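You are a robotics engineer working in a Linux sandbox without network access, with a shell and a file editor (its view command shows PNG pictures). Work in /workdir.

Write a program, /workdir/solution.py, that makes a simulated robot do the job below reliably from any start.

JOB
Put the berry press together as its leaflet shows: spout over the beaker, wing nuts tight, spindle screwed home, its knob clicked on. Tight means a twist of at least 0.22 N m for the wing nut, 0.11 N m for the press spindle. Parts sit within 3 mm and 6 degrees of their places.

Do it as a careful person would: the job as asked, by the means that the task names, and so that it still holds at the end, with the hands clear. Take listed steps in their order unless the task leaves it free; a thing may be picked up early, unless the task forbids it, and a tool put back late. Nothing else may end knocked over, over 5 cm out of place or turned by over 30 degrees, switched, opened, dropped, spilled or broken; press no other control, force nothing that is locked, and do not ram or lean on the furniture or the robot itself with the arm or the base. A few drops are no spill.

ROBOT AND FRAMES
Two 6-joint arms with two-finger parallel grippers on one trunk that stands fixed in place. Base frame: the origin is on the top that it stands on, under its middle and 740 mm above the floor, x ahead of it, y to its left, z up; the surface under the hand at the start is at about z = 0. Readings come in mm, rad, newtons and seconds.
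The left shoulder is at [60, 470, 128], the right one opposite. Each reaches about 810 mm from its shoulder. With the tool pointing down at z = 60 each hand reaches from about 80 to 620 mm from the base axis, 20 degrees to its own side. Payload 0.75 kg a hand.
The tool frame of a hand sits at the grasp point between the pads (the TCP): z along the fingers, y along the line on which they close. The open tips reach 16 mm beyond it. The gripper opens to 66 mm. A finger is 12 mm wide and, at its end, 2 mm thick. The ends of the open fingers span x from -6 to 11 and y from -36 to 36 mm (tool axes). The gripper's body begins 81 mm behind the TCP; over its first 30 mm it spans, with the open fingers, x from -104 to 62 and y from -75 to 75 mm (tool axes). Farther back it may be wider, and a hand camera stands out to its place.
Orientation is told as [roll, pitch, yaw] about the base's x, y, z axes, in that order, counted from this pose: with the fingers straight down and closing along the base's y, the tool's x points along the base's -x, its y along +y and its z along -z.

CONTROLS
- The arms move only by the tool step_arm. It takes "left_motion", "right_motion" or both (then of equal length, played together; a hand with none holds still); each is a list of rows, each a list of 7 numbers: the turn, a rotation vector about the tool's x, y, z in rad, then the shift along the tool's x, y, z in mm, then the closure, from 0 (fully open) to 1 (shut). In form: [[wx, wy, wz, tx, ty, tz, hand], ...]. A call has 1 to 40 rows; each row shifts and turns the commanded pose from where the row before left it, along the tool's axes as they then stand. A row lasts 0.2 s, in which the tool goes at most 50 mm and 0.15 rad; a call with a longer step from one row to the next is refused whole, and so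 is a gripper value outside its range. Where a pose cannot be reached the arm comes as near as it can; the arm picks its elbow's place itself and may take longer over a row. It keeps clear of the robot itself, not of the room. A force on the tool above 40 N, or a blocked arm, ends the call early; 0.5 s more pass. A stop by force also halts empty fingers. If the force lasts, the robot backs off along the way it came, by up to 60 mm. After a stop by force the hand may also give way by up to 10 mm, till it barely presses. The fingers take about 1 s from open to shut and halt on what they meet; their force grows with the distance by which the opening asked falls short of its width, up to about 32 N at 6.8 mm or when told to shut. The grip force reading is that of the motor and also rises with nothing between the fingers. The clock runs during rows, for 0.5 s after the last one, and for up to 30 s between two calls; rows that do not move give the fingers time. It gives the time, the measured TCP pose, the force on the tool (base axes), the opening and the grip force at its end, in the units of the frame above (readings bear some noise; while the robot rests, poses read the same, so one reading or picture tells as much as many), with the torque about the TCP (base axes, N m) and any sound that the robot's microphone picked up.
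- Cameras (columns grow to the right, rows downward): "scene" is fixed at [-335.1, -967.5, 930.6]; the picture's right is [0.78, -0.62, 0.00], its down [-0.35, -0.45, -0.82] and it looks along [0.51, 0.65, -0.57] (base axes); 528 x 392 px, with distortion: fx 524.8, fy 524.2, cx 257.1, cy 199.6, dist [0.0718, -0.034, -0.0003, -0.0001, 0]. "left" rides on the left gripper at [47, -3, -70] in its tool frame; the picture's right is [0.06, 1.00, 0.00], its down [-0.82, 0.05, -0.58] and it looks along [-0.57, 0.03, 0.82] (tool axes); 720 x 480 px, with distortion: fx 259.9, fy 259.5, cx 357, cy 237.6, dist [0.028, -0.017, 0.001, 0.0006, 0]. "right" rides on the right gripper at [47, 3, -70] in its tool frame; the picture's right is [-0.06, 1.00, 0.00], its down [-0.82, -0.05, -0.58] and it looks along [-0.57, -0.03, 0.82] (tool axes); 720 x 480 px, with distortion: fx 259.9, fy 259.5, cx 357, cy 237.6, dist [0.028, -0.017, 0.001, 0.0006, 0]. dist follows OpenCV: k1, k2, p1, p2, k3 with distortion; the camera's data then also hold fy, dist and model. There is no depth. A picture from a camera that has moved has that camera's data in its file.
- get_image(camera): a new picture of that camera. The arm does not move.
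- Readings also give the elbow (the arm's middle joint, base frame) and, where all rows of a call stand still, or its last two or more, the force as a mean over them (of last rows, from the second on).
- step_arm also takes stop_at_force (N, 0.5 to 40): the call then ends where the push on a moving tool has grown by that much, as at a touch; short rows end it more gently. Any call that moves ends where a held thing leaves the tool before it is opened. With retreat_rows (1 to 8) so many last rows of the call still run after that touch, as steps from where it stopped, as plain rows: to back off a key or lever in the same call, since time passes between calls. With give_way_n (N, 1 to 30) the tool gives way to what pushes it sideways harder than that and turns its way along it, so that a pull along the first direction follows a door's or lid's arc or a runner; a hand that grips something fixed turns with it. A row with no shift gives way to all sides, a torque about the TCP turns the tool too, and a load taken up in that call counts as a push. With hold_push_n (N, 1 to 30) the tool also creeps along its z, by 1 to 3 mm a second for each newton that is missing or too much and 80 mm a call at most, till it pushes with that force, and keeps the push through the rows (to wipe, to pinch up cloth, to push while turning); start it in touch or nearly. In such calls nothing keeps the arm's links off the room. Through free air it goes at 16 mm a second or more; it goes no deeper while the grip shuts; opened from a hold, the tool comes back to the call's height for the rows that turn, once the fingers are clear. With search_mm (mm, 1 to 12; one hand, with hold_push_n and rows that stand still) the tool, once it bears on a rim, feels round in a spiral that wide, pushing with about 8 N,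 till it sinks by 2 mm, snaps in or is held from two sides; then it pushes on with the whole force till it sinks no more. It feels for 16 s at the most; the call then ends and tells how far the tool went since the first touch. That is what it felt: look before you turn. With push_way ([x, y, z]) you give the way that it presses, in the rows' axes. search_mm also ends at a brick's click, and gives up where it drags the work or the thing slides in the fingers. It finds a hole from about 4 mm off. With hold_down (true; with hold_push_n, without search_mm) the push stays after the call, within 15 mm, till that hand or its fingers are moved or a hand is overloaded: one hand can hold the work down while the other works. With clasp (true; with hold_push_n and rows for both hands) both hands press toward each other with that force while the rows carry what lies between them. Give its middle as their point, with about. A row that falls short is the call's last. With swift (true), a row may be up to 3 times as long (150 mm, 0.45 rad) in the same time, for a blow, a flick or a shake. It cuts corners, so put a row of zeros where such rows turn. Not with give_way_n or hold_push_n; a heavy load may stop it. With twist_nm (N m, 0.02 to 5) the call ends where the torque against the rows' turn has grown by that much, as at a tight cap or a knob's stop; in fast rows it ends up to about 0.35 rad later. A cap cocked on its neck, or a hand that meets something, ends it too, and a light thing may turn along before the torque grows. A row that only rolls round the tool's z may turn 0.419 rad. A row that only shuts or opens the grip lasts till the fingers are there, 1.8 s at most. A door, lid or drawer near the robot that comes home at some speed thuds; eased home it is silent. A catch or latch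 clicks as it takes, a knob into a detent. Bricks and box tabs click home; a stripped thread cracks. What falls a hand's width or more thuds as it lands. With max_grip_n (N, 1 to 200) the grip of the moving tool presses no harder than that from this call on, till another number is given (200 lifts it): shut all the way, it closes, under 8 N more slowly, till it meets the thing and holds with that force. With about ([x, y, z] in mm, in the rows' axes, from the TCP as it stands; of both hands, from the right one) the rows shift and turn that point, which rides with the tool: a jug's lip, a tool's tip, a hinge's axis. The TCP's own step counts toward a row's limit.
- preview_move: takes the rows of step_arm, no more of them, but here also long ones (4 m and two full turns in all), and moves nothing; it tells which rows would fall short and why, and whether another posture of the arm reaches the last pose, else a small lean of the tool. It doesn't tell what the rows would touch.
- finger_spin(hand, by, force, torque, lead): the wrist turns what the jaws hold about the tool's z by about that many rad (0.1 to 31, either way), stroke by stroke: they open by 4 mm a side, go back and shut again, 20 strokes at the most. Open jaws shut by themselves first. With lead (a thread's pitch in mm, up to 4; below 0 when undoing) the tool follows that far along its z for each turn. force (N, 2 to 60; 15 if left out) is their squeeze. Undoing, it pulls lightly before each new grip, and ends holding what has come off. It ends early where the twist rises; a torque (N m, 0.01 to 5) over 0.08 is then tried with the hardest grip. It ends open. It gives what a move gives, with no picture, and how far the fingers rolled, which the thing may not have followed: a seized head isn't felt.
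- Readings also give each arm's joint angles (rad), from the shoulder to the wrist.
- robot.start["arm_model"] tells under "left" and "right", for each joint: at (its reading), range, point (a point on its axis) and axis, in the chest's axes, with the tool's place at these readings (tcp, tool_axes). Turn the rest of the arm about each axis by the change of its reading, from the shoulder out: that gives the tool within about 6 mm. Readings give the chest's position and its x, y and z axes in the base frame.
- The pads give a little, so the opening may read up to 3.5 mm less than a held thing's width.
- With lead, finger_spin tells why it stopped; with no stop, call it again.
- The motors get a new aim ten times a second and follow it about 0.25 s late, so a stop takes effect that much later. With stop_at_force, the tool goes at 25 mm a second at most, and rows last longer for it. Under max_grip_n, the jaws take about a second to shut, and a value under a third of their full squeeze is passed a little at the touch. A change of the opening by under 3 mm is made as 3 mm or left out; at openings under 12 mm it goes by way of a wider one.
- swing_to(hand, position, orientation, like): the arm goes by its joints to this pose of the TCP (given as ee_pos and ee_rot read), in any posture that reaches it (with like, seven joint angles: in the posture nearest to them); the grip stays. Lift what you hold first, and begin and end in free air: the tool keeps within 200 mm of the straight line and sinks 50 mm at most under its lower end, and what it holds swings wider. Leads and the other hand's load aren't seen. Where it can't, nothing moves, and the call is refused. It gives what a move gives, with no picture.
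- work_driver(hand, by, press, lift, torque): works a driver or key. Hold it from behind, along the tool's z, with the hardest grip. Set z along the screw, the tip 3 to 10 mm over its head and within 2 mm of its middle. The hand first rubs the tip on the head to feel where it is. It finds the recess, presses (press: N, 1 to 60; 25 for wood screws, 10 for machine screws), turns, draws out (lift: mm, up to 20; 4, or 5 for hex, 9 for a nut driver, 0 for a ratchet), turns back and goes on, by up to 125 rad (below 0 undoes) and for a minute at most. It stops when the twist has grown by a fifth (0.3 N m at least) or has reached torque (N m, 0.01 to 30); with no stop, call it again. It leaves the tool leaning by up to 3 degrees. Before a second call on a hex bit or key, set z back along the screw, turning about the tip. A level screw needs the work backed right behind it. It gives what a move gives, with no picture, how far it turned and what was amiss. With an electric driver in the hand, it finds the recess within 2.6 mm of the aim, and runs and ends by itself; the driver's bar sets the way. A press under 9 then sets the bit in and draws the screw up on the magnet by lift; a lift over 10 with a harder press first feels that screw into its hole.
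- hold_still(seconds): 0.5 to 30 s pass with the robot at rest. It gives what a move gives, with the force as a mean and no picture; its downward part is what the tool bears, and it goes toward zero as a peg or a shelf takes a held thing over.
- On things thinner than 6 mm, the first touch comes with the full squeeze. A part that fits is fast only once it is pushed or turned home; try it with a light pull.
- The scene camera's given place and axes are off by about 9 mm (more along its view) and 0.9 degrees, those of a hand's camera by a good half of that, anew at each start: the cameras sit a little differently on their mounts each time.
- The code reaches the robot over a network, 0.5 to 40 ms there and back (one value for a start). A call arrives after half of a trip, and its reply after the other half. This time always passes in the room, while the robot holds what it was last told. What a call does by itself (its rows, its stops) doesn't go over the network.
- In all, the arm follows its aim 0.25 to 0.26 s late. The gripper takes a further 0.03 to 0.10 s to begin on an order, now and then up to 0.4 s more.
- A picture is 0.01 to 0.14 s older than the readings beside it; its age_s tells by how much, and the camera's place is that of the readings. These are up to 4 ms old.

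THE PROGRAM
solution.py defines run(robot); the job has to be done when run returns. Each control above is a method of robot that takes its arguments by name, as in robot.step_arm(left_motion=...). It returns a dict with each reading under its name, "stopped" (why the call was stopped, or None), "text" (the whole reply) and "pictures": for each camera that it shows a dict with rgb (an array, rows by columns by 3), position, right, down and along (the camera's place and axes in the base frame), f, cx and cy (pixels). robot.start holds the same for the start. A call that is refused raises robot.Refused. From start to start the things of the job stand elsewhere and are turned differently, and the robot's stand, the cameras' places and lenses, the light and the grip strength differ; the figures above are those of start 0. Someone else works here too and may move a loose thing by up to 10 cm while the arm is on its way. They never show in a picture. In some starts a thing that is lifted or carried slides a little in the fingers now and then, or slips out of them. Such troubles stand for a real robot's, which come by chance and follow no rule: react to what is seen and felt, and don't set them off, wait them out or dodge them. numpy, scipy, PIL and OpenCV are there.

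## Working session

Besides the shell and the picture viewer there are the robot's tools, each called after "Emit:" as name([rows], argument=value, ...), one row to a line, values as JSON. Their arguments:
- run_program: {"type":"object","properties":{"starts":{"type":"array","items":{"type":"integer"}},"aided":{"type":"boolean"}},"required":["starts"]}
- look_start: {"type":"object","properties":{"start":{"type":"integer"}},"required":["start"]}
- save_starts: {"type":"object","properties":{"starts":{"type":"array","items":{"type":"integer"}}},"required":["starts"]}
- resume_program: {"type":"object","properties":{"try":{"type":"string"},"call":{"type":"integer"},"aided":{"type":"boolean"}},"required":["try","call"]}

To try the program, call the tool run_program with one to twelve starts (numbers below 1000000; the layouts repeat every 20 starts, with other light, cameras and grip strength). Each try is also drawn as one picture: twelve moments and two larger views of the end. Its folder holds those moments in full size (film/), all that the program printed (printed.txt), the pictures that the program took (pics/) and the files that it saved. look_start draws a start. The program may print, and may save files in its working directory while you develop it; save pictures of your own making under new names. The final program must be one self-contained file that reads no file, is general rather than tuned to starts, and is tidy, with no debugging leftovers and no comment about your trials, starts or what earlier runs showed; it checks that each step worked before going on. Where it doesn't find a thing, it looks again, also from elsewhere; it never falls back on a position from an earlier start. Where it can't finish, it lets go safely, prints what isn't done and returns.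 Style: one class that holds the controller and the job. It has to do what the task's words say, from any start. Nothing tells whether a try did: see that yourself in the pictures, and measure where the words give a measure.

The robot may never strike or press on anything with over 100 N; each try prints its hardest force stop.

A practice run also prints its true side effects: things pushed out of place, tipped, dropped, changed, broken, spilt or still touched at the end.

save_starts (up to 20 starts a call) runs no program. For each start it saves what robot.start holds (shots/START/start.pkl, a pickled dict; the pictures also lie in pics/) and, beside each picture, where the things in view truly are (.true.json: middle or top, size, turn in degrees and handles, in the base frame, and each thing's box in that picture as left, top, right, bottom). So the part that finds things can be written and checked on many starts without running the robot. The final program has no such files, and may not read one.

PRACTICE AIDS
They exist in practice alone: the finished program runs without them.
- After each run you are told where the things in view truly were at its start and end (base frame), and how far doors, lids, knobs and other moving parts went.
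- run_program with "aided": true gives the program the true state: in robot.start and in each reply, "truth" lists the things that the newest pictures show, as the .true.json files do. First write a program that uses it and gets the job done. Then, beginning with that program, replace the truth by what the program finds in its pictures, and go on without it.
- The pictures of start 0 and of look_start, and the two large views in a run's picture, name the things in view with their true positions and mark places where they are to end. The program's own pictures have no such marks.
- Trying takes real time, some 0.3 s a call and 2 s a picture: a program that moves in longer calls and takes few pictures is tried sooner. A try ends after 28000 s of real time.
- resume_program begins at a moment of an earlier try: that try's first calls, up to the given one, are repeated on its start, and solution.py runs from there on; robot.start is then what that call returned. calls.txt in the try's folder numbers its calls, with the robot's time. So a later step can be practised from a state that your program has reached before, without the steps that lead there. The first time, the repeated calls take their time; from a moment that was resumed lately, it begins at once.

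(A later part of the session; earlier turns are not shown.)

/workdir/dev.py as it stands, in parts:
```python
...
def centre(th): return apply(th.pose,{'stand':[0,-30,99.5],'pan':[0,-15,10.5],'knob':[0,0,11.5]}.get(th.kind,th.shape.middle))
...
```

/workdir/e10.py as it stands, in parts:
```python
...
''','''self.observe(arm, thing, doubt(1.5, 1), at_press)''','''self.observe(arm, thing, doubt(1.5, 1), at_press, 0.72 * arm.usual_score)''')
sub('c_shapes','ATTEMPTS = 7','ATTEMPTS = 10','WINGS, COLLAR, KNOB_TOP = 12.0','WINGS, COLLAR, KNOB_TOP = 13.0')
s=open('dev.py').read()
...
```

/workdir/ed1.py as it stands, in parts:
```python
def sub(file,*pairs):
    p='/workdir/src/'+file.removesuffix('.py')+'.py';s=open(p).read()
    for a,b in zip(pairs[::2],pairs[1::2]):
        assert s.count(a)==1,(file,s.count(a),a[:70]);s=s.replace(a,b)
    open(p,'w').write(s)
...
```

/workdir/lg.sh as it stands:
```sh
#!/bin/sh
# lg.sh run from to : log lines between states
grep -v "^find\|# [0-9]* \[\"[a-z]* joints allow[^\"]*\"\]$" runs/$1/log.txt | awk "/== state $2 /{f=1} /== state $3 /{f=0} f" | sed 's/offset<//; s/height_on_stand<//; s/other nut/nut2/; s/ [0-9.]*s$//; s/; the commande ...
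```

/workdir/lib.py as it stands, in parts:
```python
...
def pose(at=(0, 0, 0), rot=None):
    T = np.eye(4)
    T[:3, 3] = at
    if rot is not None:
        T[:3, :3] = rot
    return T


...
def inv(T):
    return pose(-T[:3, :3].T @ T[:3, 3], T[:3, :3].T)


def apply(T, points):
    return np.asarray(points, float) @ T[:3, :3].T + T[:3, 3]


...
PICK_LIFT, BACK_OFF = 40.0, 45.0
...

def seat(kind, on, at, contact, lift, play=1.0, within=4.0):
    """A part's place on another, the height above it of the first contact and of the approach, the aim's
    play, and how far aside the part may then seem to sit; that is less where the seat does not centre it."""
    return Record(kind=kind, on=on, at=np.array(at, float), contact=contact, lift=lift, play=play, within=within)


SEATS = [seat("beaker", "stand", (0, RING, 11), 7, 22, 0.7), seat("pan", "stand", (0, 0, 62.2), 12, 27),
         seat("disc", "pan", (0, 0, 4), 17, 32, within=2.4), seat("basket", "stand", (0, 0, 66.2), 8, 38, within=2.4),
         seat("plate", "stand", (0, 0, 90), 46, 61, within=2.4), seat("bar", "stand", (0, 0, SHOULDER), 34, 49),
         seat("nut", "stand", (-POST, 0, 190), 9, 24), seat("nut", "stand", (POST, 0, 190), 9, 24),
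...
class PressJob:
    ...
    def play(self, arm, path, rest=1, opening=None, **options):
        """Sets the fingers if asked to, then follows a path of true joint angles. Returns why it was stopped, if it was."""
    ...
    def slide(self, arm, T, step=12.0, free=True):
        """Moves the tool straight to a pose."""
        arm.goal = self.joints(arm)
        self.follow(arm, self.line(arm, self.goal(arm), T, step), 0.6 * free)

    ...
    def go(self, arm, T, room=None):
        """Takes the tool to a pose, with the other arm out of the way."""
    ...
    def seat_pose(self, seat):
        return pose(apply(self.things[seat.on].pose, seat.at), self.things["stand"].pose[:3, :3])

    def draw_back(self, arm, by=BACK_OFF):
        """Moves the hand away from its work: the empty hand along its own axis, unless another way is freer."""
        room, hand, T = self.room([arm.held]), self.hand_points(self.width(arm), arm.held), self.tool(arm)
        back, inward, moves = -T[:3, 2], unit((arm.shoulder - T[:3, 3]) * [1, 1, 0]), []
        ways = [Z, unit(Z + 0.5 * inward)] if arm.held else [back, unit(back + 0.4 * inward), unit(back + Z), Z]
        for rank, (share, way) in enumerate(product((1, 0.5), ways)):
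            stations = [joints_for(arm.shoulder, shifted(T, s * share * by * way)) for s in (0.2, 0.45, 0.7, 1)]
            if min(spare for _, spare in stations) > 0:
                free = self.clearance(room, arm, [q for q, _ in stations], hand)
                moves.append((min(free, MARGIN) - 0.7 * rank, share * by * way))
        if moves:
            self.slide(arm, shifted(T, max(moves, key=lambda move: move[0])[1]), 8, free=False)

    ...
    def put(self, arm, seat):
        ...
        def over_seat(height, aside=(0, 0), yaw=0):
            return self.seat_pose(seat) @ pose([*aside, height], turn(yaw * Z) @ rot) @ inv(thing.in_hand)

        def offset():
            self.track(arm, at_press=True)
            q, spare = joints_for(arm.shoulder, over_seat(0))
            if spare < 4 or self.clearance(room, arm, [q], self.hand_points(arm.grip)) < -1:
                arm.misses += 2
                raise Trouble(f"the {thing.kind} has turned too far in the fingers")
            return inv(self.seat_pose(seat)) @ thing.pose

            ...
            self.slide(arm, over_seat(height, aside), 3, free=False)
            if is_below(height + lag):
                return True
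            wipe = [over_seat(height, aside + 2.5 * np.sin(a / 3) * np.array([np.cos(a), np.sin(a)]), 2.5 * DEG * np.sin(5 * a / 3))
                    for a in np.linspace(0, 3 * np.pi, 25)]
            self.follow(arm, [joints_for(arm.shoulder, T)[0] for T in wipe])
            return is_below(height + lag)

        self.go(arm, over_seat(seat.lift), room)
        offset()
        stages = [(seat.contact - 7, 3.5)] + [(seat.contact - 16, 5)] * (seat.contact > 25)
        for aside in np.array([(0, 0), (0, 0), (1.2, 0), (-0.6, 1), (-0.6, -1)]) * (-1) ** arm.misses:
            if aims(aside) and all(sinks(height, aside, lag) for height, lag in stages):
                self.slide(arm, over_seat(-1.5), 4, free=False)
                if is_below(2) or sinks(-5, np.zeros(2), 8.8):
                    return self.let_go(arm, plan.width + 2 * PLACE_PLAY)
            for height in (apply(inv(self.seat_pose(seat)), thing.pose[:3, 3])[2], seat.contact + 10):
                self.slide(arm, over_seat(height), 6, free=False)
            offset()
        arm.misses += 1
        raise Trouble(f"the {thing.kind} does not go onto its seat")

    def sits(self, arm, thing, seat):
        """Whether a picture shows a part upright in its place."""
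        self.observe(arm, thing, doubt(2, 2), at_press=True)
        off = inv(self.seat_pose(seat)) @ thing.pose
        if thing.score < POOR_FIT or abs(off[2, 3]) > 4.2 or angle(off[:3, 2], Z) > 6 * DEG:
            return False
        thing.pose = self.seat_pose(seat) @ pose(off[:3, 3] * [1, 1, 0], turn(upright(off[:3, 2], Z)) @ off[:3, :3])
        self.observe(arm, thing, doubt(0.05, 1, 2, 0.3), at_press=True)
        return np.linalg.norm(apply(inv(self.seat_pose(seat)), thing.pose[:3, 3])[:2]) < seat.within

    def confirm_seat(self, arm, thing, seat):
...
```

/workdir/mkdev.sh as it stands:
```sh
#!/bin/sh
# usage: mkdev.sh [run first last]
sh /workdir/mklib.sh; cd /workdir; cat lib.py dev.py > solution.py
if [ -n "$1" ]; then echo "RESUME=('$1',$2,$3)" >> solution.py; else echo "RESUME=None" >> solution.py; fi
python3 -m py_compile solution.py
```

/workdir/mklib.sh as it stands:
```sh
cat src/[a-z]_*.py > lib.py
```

```bash
cd /workdir && cp -r src src_028 && cat ed1.py && cat > e11.py <<'EOF'
from ed1 import *
sub('c_shapes', '''def seat(kind, on, at, contact, lift, play=1.0, within=4.0):
    """A part's place on another, the height above it of the first contact and of the approach, the aim's
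    play, and how far aside the part may then seem to sit; that is less where the seat does not centre it."""
    return Record(kind=kind, on=on, at=np.array(at, float), contact=contact, lift=lift, play=play, within=within)
''', '''def seat(kind, on, at, contact, lift, play=1.0, roomy=False):
    """A part's place on another, the height above it of the first contact and of the approach, and the
    aim's play. A roomy seat does not centre the part."""
    return Record(kind=kind, on=on, at=np.array(at, float), contact=contact, lift=lift, play=play, roomy=roomy)
''', '17, 32, within=2.4)', '17, 32, roomy=True)', '8, 38, within=2.4)', '8, 38, roomy=True)', '46, 61, within=2.4)', '46, 61, roomy=True)')
sub('j_job', '''        self.go(arm, over_seat(seat.lift), room)
        offset()
''', '''        def centre():
            for _ in range(5):
                if self.aside(thing, seat) > 1.1:
                    self.slide(arm, over_seat(1.5), 3)
                    offset()

        self.go(arm, over_seat(seat.lift), room)
        offset()
''', '''8.8):
                    return self.let_go''', '''8.8):
                    if seat.roomy:
                        centre()
                    return self.let_go''',
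'''        return np.linalg.norm(apply(inv(self.seat_pose(seat)), thing.pose[:3, 3])[:2]) < seat.within
''', '''        return self.aside(thing, seat) < (2.4 if seat.roomy else 4)
''', '''    def draw_back(self, arm, by=BACK_OFF):''', '''    def aside(self, thing, seat):
        """How far a part is from the axis of its seat."""
        return np.linalg.norm(apply(inv(self.seat_pose(seat)), thing.pose[:3, 3])[:2])

    def draw_back(self, arm, by=BACK_OFF):''')
EOF
python3 e11.py && sh mkdev.sh && grep -n "within" src/*.py
```

```text
def sub(file,*pairs):
    p='/workdir/src/'+file.removesuffix('.py')+'.py';s=open(p).read()
    for a,b in zip(pairs[::2],pairs[1::2]):
        assert s.count(a)==1,(file,s.count(a),a[:70]);s=s.replace(a,b)
    open(p,'w').write(s)
def method(file,name,text):
    """Replaces a whole method (or removes it with text='')."""
    import re
    p='/workdir/src/'+file.removesuffix('.py')+'.py';s=open(p).read()
    m=re.search(r'^    def %s\(.*?(?=^    def |^    # ---|^\S|\Z)'%name,s,re.S|re.M);assert m,name
    tail=m.group(0)[len(m.group(0).rstrip('\n')):]
    s=s[:m.start()]+(text.strip('\n')+tail if text else '')+s[m.end():];open(p,'w').write(s)
src/f_control.py:136:    def settle(self, arm, within, tries=4):
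src/f_control.py:140:            if gap(self.tool(arm), T)[0] > within:
src/i_find.py:84:        """Refines a guessed pose. Rates it by the edges that were found, by the colour within them, by how
```

```bash
cd /workdir && sed -i 's/def aside(self/def off_axis(self/; s/self\.aside(/self.off_axis(/' src/j_job.py && sh mkdev.sh && grep -n "off_axis" src/j_job.py
```

```text
7:    def off_axis(self, thing, seat):
130:                if self.off_axis(thing, seat) > 1.1:
158:        return self.off_axis(thing, seat) < (2.4 if seat.roomy else 4)
```

Emit:
run_program(starts=[52,51,55,57,58], aided=true)

```text
start 52: the program ran to its end; ended at 1593 s after 708 calls; force stops 0; side effects: none; picture: runs/029_start52/film.png
truly, at the start (base frame, mm): press stand middle [328.0, 79.0, 109.0], turned -88.0 degrees; juice beaker middle [235.0, 364.0, 30.0], turned -162.0 degrees; juice pan middle [388.0, 276.0, 20.0], turned -88.0 degrees; drain disc middle [243.0, 267.0, 21.0], turned -88.0 degrees; stave basket middle [413.0, -103.0, 44.0], turned -88.0 degrees; pressing plate middle [493.0, 101.0, 38.0], turned 173.0 degrees; cross bar middle [318.0, -156.0, 20.0], turned -88.0 degrees; wing nut middle [252.0, -104.0, 17.0], turned -145.0 degrees; wing nut middle [205.0, 1.0, 17.0], turned 84.0 degrees; press spindle middle [324.0, 420.0, 21.0], turned 140.0 degrees; spindle knob middle [180.0, -182.0, 18.0], turned 136.0 degrees; berry press board middle [333.0, 79.0, 5.0], turned -88.0 degrees; spindle block middle [419.0, 394.0, 24.0], turned -88.0 degrees; berry press leaflet middle [618.0, 369.0, 133.0], turned -89.0 degrees
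truly, at the end (base frame, mm): press stand middle [328.0, 79.0, 109.0], turned -88.0 degrees; juice beaker middle [262.0, 77.0, 41.0], turned -123.0 degrees; juice pan middle [344.0, 79.0, 82.0], turned -89.0 degrees; drain disc middle [358.0, 80.0, 87.0], turned -77.0 degrees; stave basket middle [358.0, 79.0, 110.0], turned -55.0 degrees; pressing plate middle [359.0, 79.0, 130.0], turned -159.0 degrees; cross bar middle [357.0, 79.0, 185.0], turned -88.0 degrees; wing nut middle [360.0, -5.0, 203.0], turned -135.0 degrees; wing nut middle [356.0, 165.0, 203.0], turned 134.0 degrees; press spindle middle [357.0, 79.0, 209.0], turned 158.0 degrees; spindle knob middle [179.0, -182.0, 18.0], turned 131.0 degrees; spindle block middle [419.0, 394.0, 24.0], turned -88.0 degrees; berry press leaflet middle [618.0, 369.0, 133.0], turned -89.0 degrees
The spindle needs another try: the left arm was stopped: stopped in row 8 (left hand): the held thing left the tool; the commanded pose is now the measured one
The spindle needs another try: the spindle does not go onto its seat
The spindle needs another try: the spindle does not go onto its seat
The knob needs another try: the right arm cannot reach that far
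The knob needs another try: the right arm cannot reach that far
The knob needs another try: the right arm cannot reach that far
The knob needs another try: the right arm cannot reach that far
The knob needs another try: the right arm cannot reach that far
The knob needs another try: the right arm cannot reach that far
The knob needs another try: the right arm cannot reach that far
The knob needs another try: the right arm cannot reach that far
The knob needs another try: the right arm cannot reach that far
The knob needs another try: the right arm cannot reach that far
Stopped, as the knob could not be fitted. Not done: knob

start 51: the program ran to its end; ended at 1408 s after 598 calls; force stops 0; side effects: none; picture: runs/029_start51/film.png
truly, at the start (base frame, mm): press stand middle [328.0, 141.0, 109.0], turned -91.0 degrees; juice beaker middle [266.0, 419.0, 30.0], turned 9.0 degrees; juice pan middle [398.0, 334.0, 20.0], turned -91.0 degrees; drain disc middle [214.0, 313.0, 21.0], turned -19.0 degrees; stave basket middle [404.0, -46.0, 44.0], turned -91.0 degrees; pressing plate middle [432.0, -205.0, 40.0], turned -123.0 degrees; cross bar middle [306.0, -94.0, 20.0], turned -91.0 degrees; wing nut middle [168.0, 174.0, 11.0], turned 89.0 degrees; wing nut middle [468.0, 39.0, 17.0], turned 80.0 degrees; press spindle middle [373.0, 466.0, 21.0], turned 117.0 degrees; spindle knob middle [197.0, -200.0, 21.0], turned -174.0 degrees; berry press board middle [333.0, 141.0, 5.0], turned -91.0 degrees; spindle block middle [435.0, 450.0, 24.0], turned -91.0 degrees; berry press leaflet middle [610.0, 430.0, 133.0], turned -90.0 degrees
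truly, at the end (base frame, mm): press stand middle [329.0, 141.0, 109.0], turned -91.0 degrees; juice beaker middle [263.0, 142.0, 41.0], turned 25.0 degrees; juice pan middle [343.0, 141.0, 82.0], turned -92.0 degrees; drain disc middle [359.0, 140.0, 87.0], turned -44.0 degrees; stave basket middle [359.0, 139.0, 110.0], turned -87.0 degrees; pressing plate middle [357.0, 140.0, 130.0], turned -94.0 degrees; cross bar middle [358.0, 141.0, 185.0], turned -91.0 degrees; wing nut middle [361.0, 225.0, 203.0], turned -77.0 degrees; wing nut middle [357.0, 55.0, 203.0], turned -92.0 degrees; spindle knob middle [358.0, 141.0, 251.0], turned -150.0 degrees; spindle block middle [436.0, 450.0, 24.0], turned -91.0 degrees; berry press leaflet middle [610.0, 430.0, 133.0], turned -90.0 degrees; berry press board middle [333.0, 141.0, 5.0], turned -91.0 degrees
The nut needs another try: the left arm was stopped: stopped in row 2 (left hand): the held thing left the tool; the commanded pose is now the measured one
The nut needs another try: the left arm was stopped: stopped in row 2 (left hand): the held thing left the tool; the commanded pose is now the measured one
The nut needs another try: the left arm was stopped: stopped in row 2 (left hand): the held thing left the tool; the commanded pose is now the measured one
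The nut needs another try: the left arm was stopped: stopped in row 2 (left hand): the held thing left the tool; the commanded pose is now the measured one

start 55: the program ran to its end; ended at 1530 s after 614 calls; force stops 0; side effects: none; picture: runs/029_start55/film.png
truly, at the start (base frame, mm): press stand middle [335.0, 80.0, 109.0], turned -90.0 degrees; juice beaker middle [198.0, 410.0, 30.0], turned -38.0 degrees; juice pan middle [400.0, 275.0, 20.0], turned -90.0 degrees; drain disc middle [248.0, 249.0, 21.0], turned 15.0 degrees; stave basket middle [415.0, -105.0, 44.0], turned -90.0 degrees; pressing plate middle [506.0, -264.0, 37.0], turned 163.0 degrees; cross bar middle [298.0, -165.0, 20.0], turned -89.0 degrees; wing nut middle [181.0, 120.0, 11.0], turned -144.0 degrees; wing nut middle [206.0, -225.0, 17.0], turned 177.0 degrees; press spindle middle [357.0, 393.0, 21.0], turned 43.0 degrees; spindle knob middle [181.0, -128.0, 18.0], turned -96.0 degrees; berry press board middle [340.0, 80.0, 5.0], turned -90.0 degrees; spindle block middle [435.0, 392.0, 24.0], turned -90.0 degrees; berry press leaflet middle [615.0, 373.0, 133.0], turned -92.0 degrees
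truly, at the end (base frame, mm): press stand middle [335.0, 80.0, 109.0], turned -90.0 degrees; juice beaker middle [269.0, 80.0, 41.0], turned 166.0 degrees; juice pan middle [351.0, 80.0, 82.0], turned -90.0 degrees; drain disc middle [366.0, 81.0, 87.0], turned 27.0 degrees; stave basket middle [365.0, 81.0, 110.0], turned -72.0 degrees; pressing plate middle [365.0, 82.0, 130.0], turned -131.0 degrees; cross bar middle [364.0, 80.0, 185.0], turned -90.0 degrees; wing nut middle [365.0, -5.0, 203.0], turned -78.0 degrees; wing nut middle [365.0, 165.0, 203.0], turned 86.0 degrees; press spindle middle [364.0, 80.0, 209.0], turned 164.0 degrees; spindle knob middle [364.0, 80.0, 251.0], turned -22.0 degrees; spindle block middle [435.0, 392.0, 24.0], turned -90.0 degrees; berry press leaflet middle [615.0, 373.0, 133.0], turned -92.0 degrees
The nut needs another try: the hand does not get to the nut
The nut needs another try: the hand does not get to the nut
The nut needs another try: the left arm was stopped: stopped in row 2 (left hand): the held thing left the tool; the commanded pose is now the measured one
The spindle needs another try: the spindle is not where it was

start 57: the program ran to its end; ended at 1538 s after 605 calls; force stops 0; side effects: none; picture: runs/029_start57/film.png
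truly, at the start (base frame, mm): press stand middle [328.0, 27.0, 109.0], turned -91.0 degrees; juice beaker middle [179.0, 309.0, 28.0], turned 97.0 degrees; juice pan middle [396.0, 221.0, 20.0], turned -91.0 degrees; drain disc middle [208.0, 195.0, 21.0], turned -84.0 degrees; stave basket middle [406.0, -159.0, 44.0], turned -91.0 degrees; pressing plate middle [434.0, -333.0, 39.0], turned -35.0 degrees; cross bar middle [308.0, -208.0, 20.0], turned -91.0 degrees; wing nut middle [184.0, -215.0, 17.0], turned -171.0 degrees; wing nut middle [255.0, -241.0, 17.0], turned -112.0 degrees; press spindle middle [472.0, 321.0, 24.0], turned 83.0 degrees; spindle knob middle [200.0, -317.0, 21.0], turned -128.0 degrees; berry press board middle [333.0, 27.0, 5.0], turned -91.0 degrees; spindle block middle [432.0, 338.0, 24.0], turned -91.0 degrees; berry press leaflet middle [605.0, 312.0, 133.0], turned -90.0 degrees
truly, at the end (base frame, mm): press stand middle [328.0, 27.0, 109.0], turned -91.0 degrees; juice beaker middle [263.0, 28.0, 41.0], turned -41.0 degrees; juice pan middle [343.0, 28.0, 82.0], turned -91.0 degrees; drain disc middle [358.0, 27.0, 87.0], turned -71.0 degrees; stave basket middle [358.0, 28.0, 110.0], turned -136.0 degrees; pressing plate middle [358.0, 27.0, 130.0], turned 99.0 degrees; cross bar middle [358.0, 27.0, 185.0], turned -91.0 degrees; wing nut middle [357.0, -58.0, 203.0], turned -136.0 degrees; wing nut middle [360.0, 112.0, 203.0], turned 169.0 degrees; press spindle middle [358.0, 27.0, 208.0], turned -35.0 degrees; spindle knob middle [358.0, 27.0, 251.0], turned -15.0 degrees; spindle block middle [432.0, 338.0, 24.0], turned -91.0 degrees; berry press leaflet middle [605.0, 312.0, 133.0], turned -90.0 degrees
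The bar needs another try: the right arm was stopped: stopped in row 8 (right hand): the held thing left the tool; the commanded pose is now the measured one
The nut needs another try: the hand does not get to the nut
The nut needs another try: the right arm was stopped: stopped in row 15 (right hand): the held thing left the tool; the commanded pose is now the measured one
The spindle needs another try: the spindle is not where it was

start 58: the program ran to its end; ended at 1351 s after 553 calls; force stops 0; side effects: none; picture: runs/029_start58/film.png
truly, at the start (base frame, mm): press stand middle [275.0, -35.0, 109.0], turned -88.0 degrees; juice beaker middle [173.0, 299.0, 30.0], turned 50.0 degrees; juice pan middle [332.0, 163.0, 20.0], turned -88.0 degrees; drain disc middle [136.0, 148.0, 21.0], turned 91.0 degrees; stave basket middle [363.0, -216.0, 44.0], turned -88.0 degrees; pressing plate middle [427.0, -335.0, 40.0], turned -143.0 degrees; cross bar middle [270.0, -345.0, 20.0], turned -88.0 degrees; wing nut middle [324.0, -300.0, 17.0], turned 65.0 degrees; wing nut middle [152.0, -149.0, 17.0], turned -76.0 degrees; press spindle middle [298.0, 277.0, 21.0], turned -104.0 degrees; spindle knob middle [246.0, -192.0, 21.0], turned 3.0 degrees; berry press board middle [280.0, -35.0, 5.0], turned -88.0 degrees; spindle block middle [362.0, 281.0, 24.0], turned -88.0 degrees; berry press leaflet middle [560.0, 280.0, 133.0], turned -90.0 degrees
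truly, at the end (base frame, mm): press stand middle [275.0, -35.0, 109.0], turned -88.0 degrees; juice beaker middle [209.0, -37.0, 41.0], turned 105.0 degrees; juice pan middle [290.0, -35.0, 82.0], turned -87.0 degrees; drain disc middle [305.0, -35.0, 87.0], turned 127.0 degrees; stave basket middle [305.0, -34.0, 110.0], turned 53.0 degrees; pressing plate middle [305.0, -33.0, 130.0], turned -107.0 degrees; cross bar middle [305.0, -34.0, 185.0], turned -88.0 degrees; wing nut middle [309.0, -118.0, 203.0], turned -144.0 degrees; wing nut middle [302.0, 51.0, 203.0], turned 49.0 degrees; press spindle middle [305.0, -34.0, 208.0], turned 49.0 degrees; spindle knob middle [305.0, -34.0, 251.0], turned -32.0 degrees; spindle block middle [362.0, 281.0, 24.0], turned -88.0 degrees; berry press leaflet middle [560.0, 280.0, 133.0], turned -90.0 degrees
The spindle needs another try: the spindle is not where it was
```

```bash
cd /workdir; sh lg.sh 029_start52 9 X 200 | head -60
```

```text
== state 9 knob call 689 real 3608
plan right cost 1.09 w 56 pick lean 24 place lean 40 halfway False
693 t1534 r take knob sc 0.47/143 w65.9 at [178.2 -181.9 18. ] tilt 14.3 err [-0.8 0.1 -0. ] tilt 15
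695 t1537 r take knob sc 0.44/161 w65.9 at [178.7 -182. 18.5] tilt 14.9 err [-0.3 -0. 0.5] tilt 15
699 t1543 r track knob sc 0.58/150 w54.2 at [178. -183. 55.] tilt 3.4 err [0. -0. 1.] tilt 3 slid 1.2mm 15.0deg
!! The knob needs another try: the right arm cannot reach that far
!! The knob needs another try: the right arm cannot reach that far
!! The knob needs another try: the right arm cannot reach that far
!! The knob needs another try: the right arm cannot reach that far
!! The knob needs another try: the right arm cannot reach that far
!! The knob needs another try: the right arm cannot reach that far
!! The knob needs another try: the right arm cannot reach that far
!! The knob needs another try: the right arm cannot reach that far
!! The knob needs another try: the right arm cannot reach that far
!! The knob needs another try: the right arm cannot reach that far
!! Stopped, as the knob could not be fitted. Not done: knob
701 t1575 r track knob sc 0.60/154 w54.2 at [178.9 -184. 56.6] tilt 14.8 err [-0.1 0. -0.4] tilt 15 slid 1.2mm 15.0deg
703 t1577 r track knob sc 0.57/153 w54.2 at [178.7 -182.9 28.2] tilt 14.7 err [-0.3 -0.9 0.2] tilt 15 slid 1.2mm 15.0deg
707 t1584 r set_down knob sc 0.58/135 w65.5 at [178.4 -182.3 17.6] tilt 15.2 err [-0.6 -0.3 -0.4] tilt 14
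real 3746
```

```bash
cd /workdir && cat src/g_plan.py
```

```text
    # ------------------------------------------------------------ planning

    def bodies(self, without=()):
        return [(thing.shape, thing.pose) for thing in self.things.values()
                if thing.pose is not None and not any(thing is other for other in without)]

    def middle(self, thing):
        return apply(thing.pose, thing.shape.middle)

    def parts_on(self, thing):
        return [part for part in self.things.values() if part.base is thing]

    def place(self, thing, T):
        """Gives a thing a new pose; the parts that are mounted on it go along."""
        for part in self.parts_on(thing):
            part.pose = T @ inv(thing.pose) @ part.pose
        thing.pose = T

    def room(self, without=()):
        """A distance grid of all that can be hit. Table and board lie a little lower in it, so
        that the fingertips may come close to them."""
        cell, origin, size = 4.0, np.array([-100, -660, -12.0]), np.array([220, 330, 115])
        grid = np.tile(np.minimum(origin[2] + cell * np.arange(size[2]) + SUNK, 80).astype(np.float32), (*size[:2], 1))
        for body, T in self.bodies(without) + [(self.shapes["robot"], pose())]:
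            T = shifted(T, -SUNK * Z) if body is self.shapes["board"] else T
            skin = apply(T, body.skin)
            low = np.clip((skin.min(0) - 56 - origin) // cell, 0, size).astype(int)
            high = np.clip((skin.max(0) + 60 - origin) // cell, 0, size).astype(int)
            layer = apply(inv(T), origin + cell * (low + np.indices([1, *(high - low)[1:]]).reshape(3, -1).T))
            for k, part in enumerate(grid[low[0]:high[0], low[1]:high[1], low[2]:high[2]]):
                np.minimum(part, distance_to(body, layer + k * cell * T[0, :3]).reshape(part.shape), out=part)
        return Record(grid=grid, origin=origin, cell=cell)

    def finger_points(self, opening):
        one = self.shapes["finger"].skin + opening / 2 * Y
        return np.vstack([one, one * [1, -1, 1]])

    def hand_points(self, opening, load=None):
        """Points on the hand and what it holds, each with the extra room that it needs."""
        fingers, palm = self.finger_points(opening), self.shapes["palm"].skin
        parts = [np.c_[fingers, np.clip((10 - fingers[:, 2]) / 40, 0, 1)], np.c_[palm, np.ones(len(palm))]]
        if load is not None:
            parts.append(np.c_[apply(load.in_hand, load.shape.skin), np.zeros(len(load.shape.skin))])
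        return np.vstack(parts)

    def above_support(self, T, opening, body, at):
        """The tool pose, raised if need be so that the fingertips clear what a body lies on."""
        board = self.things["board"]

        def height(points):
            local = apply(inv(board.pose), points)
            return min(local[:, 2].min(), distance_to(board.shape, local).min())

        free = height(apply(T, self.finger_points(opening))) - np.clip(height(apply(at, body.skin)), -5, 5)
        return shifted(T, max(1.2 - free, 0) * Z)

    def gaps(self, room, arm, path, hand):
        """The least distance from the room along a path, for each point of the hand and then of the forearm."""
        points = []
        for q in path:
            T, _, joints = chain(arm.shoulder, q)
            points += [np.c_[apply(T, hand[:, :3]), hand[:, 3]], np.c_[np.linspace(*joints[2:4], 8), np.full(8, 38)]]
        points = np.vstack(points)
        free = np.minimum(distance_to(room, points[:, :3]), points[:, 2] + SUNK) - points[:, 3]
        return free.reshape(len(path), -1).min(0)

    def clearance(self, room, arm, path, hand):
        return self.gaps(room, arm, path, hand).min()

    def route(self, arm, end, room):
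        """A free path to the given joint angles: direct, or by way of raised postures."""
        hand, start = self.hand_points(self.width(arm), arm.held), arm.goal
        near = [self.clearance(room, arm, [q], hand) - 1.5 for q in (start, end)]

        def free(a, b):
            path = self.sweep(arm, a, b, 0.6)
            for q in path[len(path) // 2:] + path[:len(path) // 2]:
                need = min(ROUTE_MARGIN, *(room_there + 60 * abs(q - there).max() for room_there, there in zip(near, (start, end))))
                if self.clearance(room, arm, [q], hand) < need:
                    return False
            return True

        def raised(q, by):
            T = chain(arm.shoulder, q)[0]
            inward = unit((arm.shoulder - T[:3, 3]) * [1, 1, 0])
            for back in (0, 30, 60, 100, 150):
                q_up, spare = joints_for(arm.shoulder, shifted(T, by * Z + back * inward))
                if spare > 35:
                    break
            return np.clip(q_up, JOINT_LOW, JOINT_HIGH)

        def detours():
            yield []
            for by in (40, 90, 150, 220):
                yield from ([raised((start + end) / 2, by)], [raised(start, by)], [raised(end, by)],
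                            [raised(start, by), raised(end, by)])
            random = np.random.default_rng(0)
            for _ in range(200):
                yield [raised(q + random.normal(0, 0.2, 6), random.uniform(30, 250)) for q in (start, end)]

        for stops in detours():
            legs = list(zip([start] + stops, stops + [end]))
            if all(free(a, b) for a, b in legs):
                return [q for a, b in legs for q in self.sweep(arm, a, b, arm.pace)]
        raise Trouble(f"no free way for the {arm.name} arm")

    def travel(self, arm, end, room=None):
        """Takes the arm to a posture, where what it had learnt about its last one no longer holds.
        If something is in the way, it goes back a little on the way that it came."""
        path = self.route(arm, end, room or self.room([arm.held]))
        arm.lead, arm.creep, arm.noise, arm.doubt = np.zeros(6), np.zeros(6), np.zeros(6), POSTURE_DOUBT
        try:
            self.follow(arm, path, 0.8)
        except Trouble:
            if not arm.held or self.width(arm) > EMPTY:
                reached = np.linalg.norm(path - self.joints(arm), axis=1).argmin()
                self.play(arm, path[max(reached - 8, 0):reached][::-1])
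            raise

    def go(self, arm, T, room=None):
        """Takes the tool to a pose, with the other arm out of the way."""
        q, spare = joints_for(arm.shoulder, T)
        if spare < 0:
            raise Trouble(f"the {arm.name} arm cannot reach that far")
        room = room or self.room([arm.held])
        for other in self.arms:
            if other is not arm:
                self.park(other)
        self.travel(arm, q, room)

    def park(self, arm):
        if abs(arm.goal - SURVEY[0] * arm.signs).max() > 0.1:
            self.travel(arm, SURVEY[0] * arm.signs)

    def holds(self, kind):
        """The poses that the tool can have in a part's frame while it holds the part."""
        for spot in KINDS[kind].grips:
            for lean, side in product(spot.leans, (1, -1)):
                y, z = side * spot.across, turn(lean * spot.across) @ spot.down
                T = pose(spot.at + spot.depth * z, np.c_[np.cross(y, z), y, z]) @ pose(-TIPS)
                in_view = -0.3 < KINDS[kind].front @ np.cross(y, spot.down) < 0.72
                if all(distance_to(self.shapes[kind], apply(T, self.finger_points(w))).min() > least
                       for w, least in ((spot.width + 1, -1.5), (min(spot.width + 10, OPEN), 0.8))):
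                    yield Record(tool=T, at=spot.at, width=spot.width, cost=spot.cost + 1.2 * (not in_view), loose=spot.loose)

    def pinches(self, kind):
        """Like holds, but askew: the part turns in the closing fingers and comes to lie there anyhow."""
        for hold, tilt, twist in product(list(self.holds(kind))[::3], SKEWS[1:-1], SKEWS):
            T, skew = turned(hold.tool, hold.tool[:3, :3] @ [tilt, 0, twist], hold.at), np.hypot(tilt, twist)
            for width in (hold.width, hold.width + 10):
                opening = min(width + 2 * PICK_PLAY, OPEN)
                if skew * hold.width < 16 and distance_to(self.shapes[kind], apply(T, self.finger_points(opening))).min() > 3:
                    yield Record(tool=T, width=width, cost=(skew * hold.width / 5) ** 2, loose=np.inf)
                    break

    def site(self, poses, room, seat=None, avoid=()):
        """Where a part is taken or left: the poses that it may have there, and tool poses that have failed."""
        return Record(poses=np.array(poses), room=room, is_seat=seat is not None, avoid=avoid, known={},
                      play=PLACE_PLAY if seat else PICK_PLAY, lift=seat.lift if seat else PICK_LIFT)

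    def access(self, arm, site, hold):
        """The best tool pose for a hold at a site, where the hand can come, close or open, and go.
        It comes or goes along its own axis with open fingers, and straight up with the part."""
        if (arm.name, id(hold)) in site.known:
            return site.known[arm.name, id(hold)]
        best = site.known[arm.name, id(hold)] = Record(cost=np.inf, tool=None)
        rated = []
        for T in site.poses @ hold.tool:
            if T[2, 2] > 0.01 or np.linalg.norm(T[:3, 3] - HAND_LENGTH * T[:3, 2] - arm.shoulder) > 600:
                continue
            stations = [joints_for(arm.shoulder, S) for S in (T, shifted(T, site.lift * Z), shifted(T, -BACK_OFF * T[:3, 2]))]
            cost = np.mean([reach_cost(*station) for station in stations]) + angle(T[:3, 2], -Z) ** 2
            cost += 3 * T[2, 1] ** 2 + max(0, -arm.side * T[1, 3] / 200) ** 2
            if abs(np.ptp([q for q, _ in stations], axis=0)).max() < 1 and all(gap(T, S)[1] > 25 * DEG for S in site.avoid):
                rated.append((cost, T, [q for q, _ in stations]))
        hand = self.hand_points(min(hold.width + 2 * site.play, OPEN))
        wanted = np.r_[np.clip(14 - hand[:, 2] / 5, 14, 36), np.full(8, 45)]
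        for cost, T, (there, above, behind) in sorted(rated, key=lambda item: item[0]):
            if cost >= best.cost:
                break
            free = self.gaps(site.room, arm, [there], hand)
            if free.min() >= MARGIN:
                ways = [above, behind, (there + above) / 2, (there + behind) / 2]
                free = np.minimum(free, self.gaps(site.room, arm, ways, hand))
            cost += 2 * max(0, 1 - ((free - MARGIN) / wanted).min()) ** 4
            if free.min() >= MARGIN and cost < best.cost:
                best.cost, best.tool = cost, T
        return best

    def plan_move(self, holds, source, target, limit=np.inf):
        """The best arm and hold to take a part from one site to another, or None."""
        def own_cost(hold):
            return hold.cost + (hold.loose if target.is_seat else 0)

        def least_cost(hold):
            return own_cost(hold) + sum(np.arccos(np.clip((-site.poses[:, 2] @ hold.tool[:, 2]).max(), -1, 1)) ** 2
                                        for site in (source, target))

        best = None
        for hold, arm in product(sorted(holds, key=least_cost), self.arms):
            if least_cost(hold) >= limit:
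                break
            if self.access(arm, max(source, target, key=lambda site: len(site.known)), hold).cost + own_cost(hold) < limit:
                pick, place = self.access(arm, source, hold), self.access(arm, target, hold)
                if own_cost(hold) + pick.cost + place.cost < limit:
                    limit, grip = own_cost(hold) + pick.cost + place.cost, inv(source.poses[0]) @ pick.tool
                    best = Record(arm=arm, width=hold.width, cost=limit, grip=grip, end=place.tool @ inv(grip),
                                  halfway=False, rough=False)
        return best

    def free_spots(self, thing, count=6):
        """Places on the board with the most room for a thing."""
        board = self.things["board"]
        half = board.shape.high[:2] - thing.shape.radius - 10
        spots = apply(board.pose, list(product(*(np.arange(-h, h, 10) for h in half), [BOARD_TOP])))
        free = np.min([distance_to(body, apply(inv(T), spots + 10 * Z))
                       for body, T in self.bodies([thing, board]) + [(self.shapes["robot"], pose())]], 0)
        chosen = []
        while len(chosen) < count and free.max() > thing.shape.radius + 12:
            chosen.append(spots[free.argmax()])
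            free = free * (np.linalg.norm(spots - chosen[-1], axis=1) > 80)
        return chosen

    def plan_for(self, thing, seat, now=None):
        """How to get a part to its seat. Where no good hold serves both ends, it is first put down halfway.
        Given the room as it is now, the part is only brought to a place from which it can be taken later."""
        kind, room, holds = KINDS[thing.kind], self.room([thing]), list(self.holds(thing.kind))
        spots = now.spots if now else self.free_spots(thing)
        source = self.site(spun(thing.pose, kind.pick_yaws), now.room if now else room, avoid=thing.tried[-3:])
        target = self.site(spun(self.seat_pose(seat), kind.yaws), room, seat)
        best = None if now else self.plan_move(holds, source, target)
        limit = (best.cost if best else ROUGH_COST) - REGRIP_COST
        easiest = limit > 0 and min(hold.cost + self.access(arm, source, hold).cost for hold, arm in product(holds, self.arms))
        for spot, tip, yaw in product(spots, kind.rests, ROUND[::3]):
            if easiest >= limit:
                break
            poses = spun(resting(thing.shape, turn(yaw * Z) @ turn(tip * DEG * X), spot), kind.pick_yaws)
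            second = self.plan_move(holds, self.site(poses, room), target, limit - easiest)
            first = second and self.plan_move(holds, source, self.site(poses, source.room), limit - second.cost)
            if first:
                best, limit = first, first.cost + second.cost
                best.cost, best.halfway = limit + REGRIP_COST, True
        return best or self.plan_rough(thing, source.room, spots)

    def plan_rough(self, thing, room, spots):
        """How to pinch a part that no proper hold reaches, and to leave it where there is more room."""
        source = self.site(spun(thing.pose, KINDS[thing.kind].pick_yaws), room, avoid=thing.tried[-3:])
        pinches, best = list(self.pinches(thing.kind)), None
        for spot, yaw in product(spots, ROUND[::3]):
            poses = spun(resting(thing.shape, turn(yaw * Z) @ thing.pose[:3, :3], spot), KINDS[thing.kind].pick_yaws)
            best = self.plan_move(pinches, source, self.site(poses, room), best.cost - 0.5 if best else np.inf) or best
        if best:
            best.cost, best.halfway, best.rough = best.cost + ROUGH_COST, True, True
        return best

    def landing(self, arm, at):
        """A pose like the one given in which the held part can be left, the way that it lies in the hand."""
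        thing, room = arm.held, self.room([arm.held])
        hold, middle = Record(tool=inv(thing.in_hand), width=arm.plan.width), apply(at, thing.shape.middle)
        sites = [(cost, [turned(at, yaw * DEG * Z, middle) for yaw in yaws]) for cost, yaws in ((0, [0]), (0.4, [-25, -12, 12, 25]))]
        if apply(at, thing.shape.skin)[:, 2].min() < BOARD_TOP + 4 and arm.plan.halfway:
            sites += [(1.5, [resting(thing.shape, turn(yaw * Z) @ at[:3, :3], spot) for yaw in ROUND])
                      for spot in self.free_spots(thing)]
        ways = [(cost, self.access(arm, self.site(poses, room), hold)) for cost, poses in sites]
        tool = min(ways, key=lambda way: way[0] + way[1].cost)[1].tool
        return at if tool is None else tool @ thing.in_hand

    def plan_early(self, thing):
        """How to move a part now that the growing press would put out of reach; None if there is no need."""
        now = Record(room=self.room([thing]), spots=self.free_spots(thing))
        poses, plan = [part.pose for part in self.things.values()], None
        for seat in SEATS:
            if seat.kind == thing.kind:
                later = self.plan_for(thing, seat)
                if later is None or later.cost > 4:
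                    plan = self.plan_for(thing, seat, now)
                if plan and plan.rough and later and not later.rough:
                    plan = None
                break
            if not self.things[seat.kind].base:
                self.things[seat.kind].pose = self.seat_pose(seat)
        for part, T in zip(self.things.values(), poses):
            part.pose = T
        return plan
```

```bash
cd /workdir && sh lg.sh 029_start51 6 8 190 | grep -v "roll \|tighten" | head -70
```

```text
== state 6 nut call 230 real 1369
plan left cost 1.75 w 40 pick lean 7 place lean 10 halfway True
233 t506 l take nut2 sc 0.59/110 w55.7 at [171.2 174.7 9.9] tilt 0.4 err [3.2 0.7 -1.1] tilt 0
235 t508 l take nut2 sc 0.56/130 w55.7 at [172.3 174.3 10.5] tilt 1.3 err [4.3 0.3 -0.5] tilt 0
239 t514 l track nut2 sc 0.58/139 w38.6 at [172.5 176.9 49.5] tilt 1.6 err [4.5 0.9 -0.5] tilt 1 slid 0.9mm 1.1deg
241 t522 l track nut2 sc 0.60/138 w38.6 at [209.3 -65. 59.1] tilt 0.5 err [1.3 0. -0.9] tilt 2 slid 0.6mm 1.2deg
243 t524 l track nut2 sc 0.62/138 w38.6 at [211.3 -64.9 29. ] tilt 0.6 err [1.3 -0.9 -2. ] tilt 1 slid 0.4mm 1.1deg
247 t531 l set_down nut2 sc 0.65/109 w55.7 at [209.7 -66.2 16.7] tilt 1.0 err [1.7 -1.2 -3.3] tilt 0
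plan left cost 0.55 w 16.4 pick lean 5 place lean 5 halfway False
250 t549 l take nut2 sc 0.59/90 w32.5 at [212. -65.1 17.8] tilt 1.6 err [4. -0.1 -2.2] tilt 0
252 t551 l take nut2 sc 0.59/106 w32.5 at [211.2 -65.5 18.7] tilt 1.6 err [3.2 -0.5 -1.3] tilt 0
258 t560 l track nut2 sc 0.61/102 w15.4 at [211.2 -65.7 59.3] tilt 1.0 err [3.2 0.3 -0.7] tilt 0 slid 1.4mm 0.3deg
260 t566 l track nut2 sc 0.57/104 w15.4 off [-0.7 -1.5 23.1] tilt 0.2 yaw 45 | st 0.50/349 err [0.3 1.2 0.5] tilt 1 slid 1.4mm 0.5deg
262 t568 l track nut2 sc 0.56/105 w15.4 off [-0.6 -0.5 13.2] tilt 0.4 yaw 45 | st 0.53/347 err [-0.6 1.3 0.6] tilt 1 slid 1.4mm 0.5deg
264 t571 l track nut2 sc 0.57/102 w15.4 off [-0.7 0.3 1.8] tilt 0.5 yaw 45 | st 0.49/365 err [-0.6 1.1 1.2] tilt 1 slid 1.4mm 0.2deg
266 t574 l track nut2 sc 0.58/101 w15.4 off [-0.6 -0.1 0.6] tilt 0.9 yaw 45 | st 0.48/377 err [-0.4 0.8 1. ] tilt 0 slid 1.5mm 1.3deg
269 t579 l sits nut2 sc 0.60/87 w26.4 off [-0.8 -0.1 0.3] tilt 1.6 yaw 45 | st 0.50/348 err [-0.4 0.8 0.7] tilt 0
270 t579 l sits nut2 sc 0.60/86 w26.4 off [-0.4 0.1 0. ] tilt 0.0 yaw 45 | st 0.53/347 err [-0.3 1. 0.5] tilt 0
 # 309 ['stopped in row 12 (left hand): the torque grew by the amount asked']
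 # 315 ['stopped in row 2 (left hand): the held thing left the tool']
!! The nut needs another try: the left arm was stopped: stopped in row 2 (left hand): the held thing left the tool
 # 324 ['stopped in row 5 (left hand): the torque grew by the amount asked']
== state 7 nut call 331 real 1919
plan left cost 3.14 w 40 pick lean 52 place lean 40 halfway True
334 t776 l take nut sc 0.58/100 w56.5 at [335.4 395.8 17.2] tilt 90.9 err [6.4 3.8 0.2] tilt 90
336 t778 l take nut sc 0.57/125 w56.5 at [334.8 394.3 17.8] tilt 90.7 err [5.8 2.3 0.8] tilt 90
340 t784 l track nut sc 0.59/124 w38.6 at [334.7 394.3 56. ] tilt 89.1 err [5.7 2.3 -0. ] tilt 90 slid 0.8mm 1.7deg
342 t793 l track nut sc 0.57/128 w38.6 at [282. 372.7 60.7] tilt 0.4 err [4. -0.3 -0.3] tilt 1 slid 2.3mm 1.5deg
344 t796 l track nut sc 0.51/125 w38.6 at [283.3 373.9 29.6] tilt 0.3 err [3.3 -0.1 -0.4] tilt 1 slid 2.3mm 1.5deg
348 t804 l set_down nut sc 0.50/107 w55.7 at [283.3 371.7 18.1] tilt 1.1 err [3.3 -0.3 -1.9] tilt 0
plan left cost 0.46 w 16.4 pick lean 11 place lean 10 halfway False
351 t814 l take nut sc 0.55/85 w32.5 at [284.1 372.6 19.7] tilt 1.8 err [4.1 0.6 -0.3] tilt 0
353 t816 l take nut sc 0.54/109 w32.5 at [283.9 372.7 19.9] tilt 2.5 err [3.9 0.7 -0.1] tilt 0
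358 t823 l track nut sc 0.58/105 w15.4 at [283.6 372.8 59.8] tilt 1.5 err [4.6 -0.2 -0.2] tilt 0 slid 0.8mm 1.5deg
360 t830 l track nut sc 0.57/103 w15.4 off [0.6 -1. 22.9] tilt 0.7 yaw 45 | st 0.58/112 err [0.6 -0.4 0. ] tilt 1 slid 0.8mm 1.8deg
362 t833 l track nut sc 0.56/102 w15.4 off [0.7 0.4 14. ] tilt 0.1 yaw 45 | st 0.59/106 err [0.8 -0.9 0.2] tilt 1 slid 0.8mm 1.8deg
364 t836 l track nut sc 0.59/100 w15.4 off [0.3 0.3 0.3] tilt 0.6 yaw 46 | st 0.52/114 err [0.4 0. 0.4] tilt 0 slid 0.8mm 1.4deg
366 t838 l track nut sc 0.55/99 w15.4 off [0.1 0.4 0.3] tilt 0.5 yaw 45 | st 0.48/117 err [0.2 0.1 0.5] tilt 0 slid 0.7mm 0.5deg
369 t844 l sits nut sc 0.63/84 w26.4 off [-0.1 0.2 -0. ] tilt 1.8 yaw 45 | st 0.54/101 err [0.2 -0.1 0.1] tilt 0
370 t844 l sits nut sc 0.61/84 w26.4 off [0.2 0.4 -0.1] tilt 0.0 yaw 45 | st 0.55/101 err [0.3 -0. 0. ] tilt 0
 # 409 ['stopped in row 11 (left hand): the torque grew by the amount asked']
 # 415 ['stopped in row 2 (left hand): the held thing left the tool']
!! The nut needs another try: the left arm was stopped: stopped in row 2 (left hand): the held thing left the tool
 # 424 ['stopped in row 5 (left hand): the torque grew by the amount asked']
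 # 429 ['stopped in row 2 (left hand): the held thing left the tool']
!! The nut needs another try: the left arm was stopped: stopped in row 2 (left hand): the held thing left the tool
 # 437 ['stopped in row 5 (left hand): the torque grew by the amount asked']
 # 443 ['stopped in row 2 (left hand): the held thing left the tool']
!! The nut needs another try: the left arm was stopped: stopped in row 2 (left hand): the held thing left the tool
 # 451 ['stopped in row 5 (left hand): the torque grew by the amount asked']
 # 459 ['stopped in row 5 (left hand): the torque grew by the amount asked']
```

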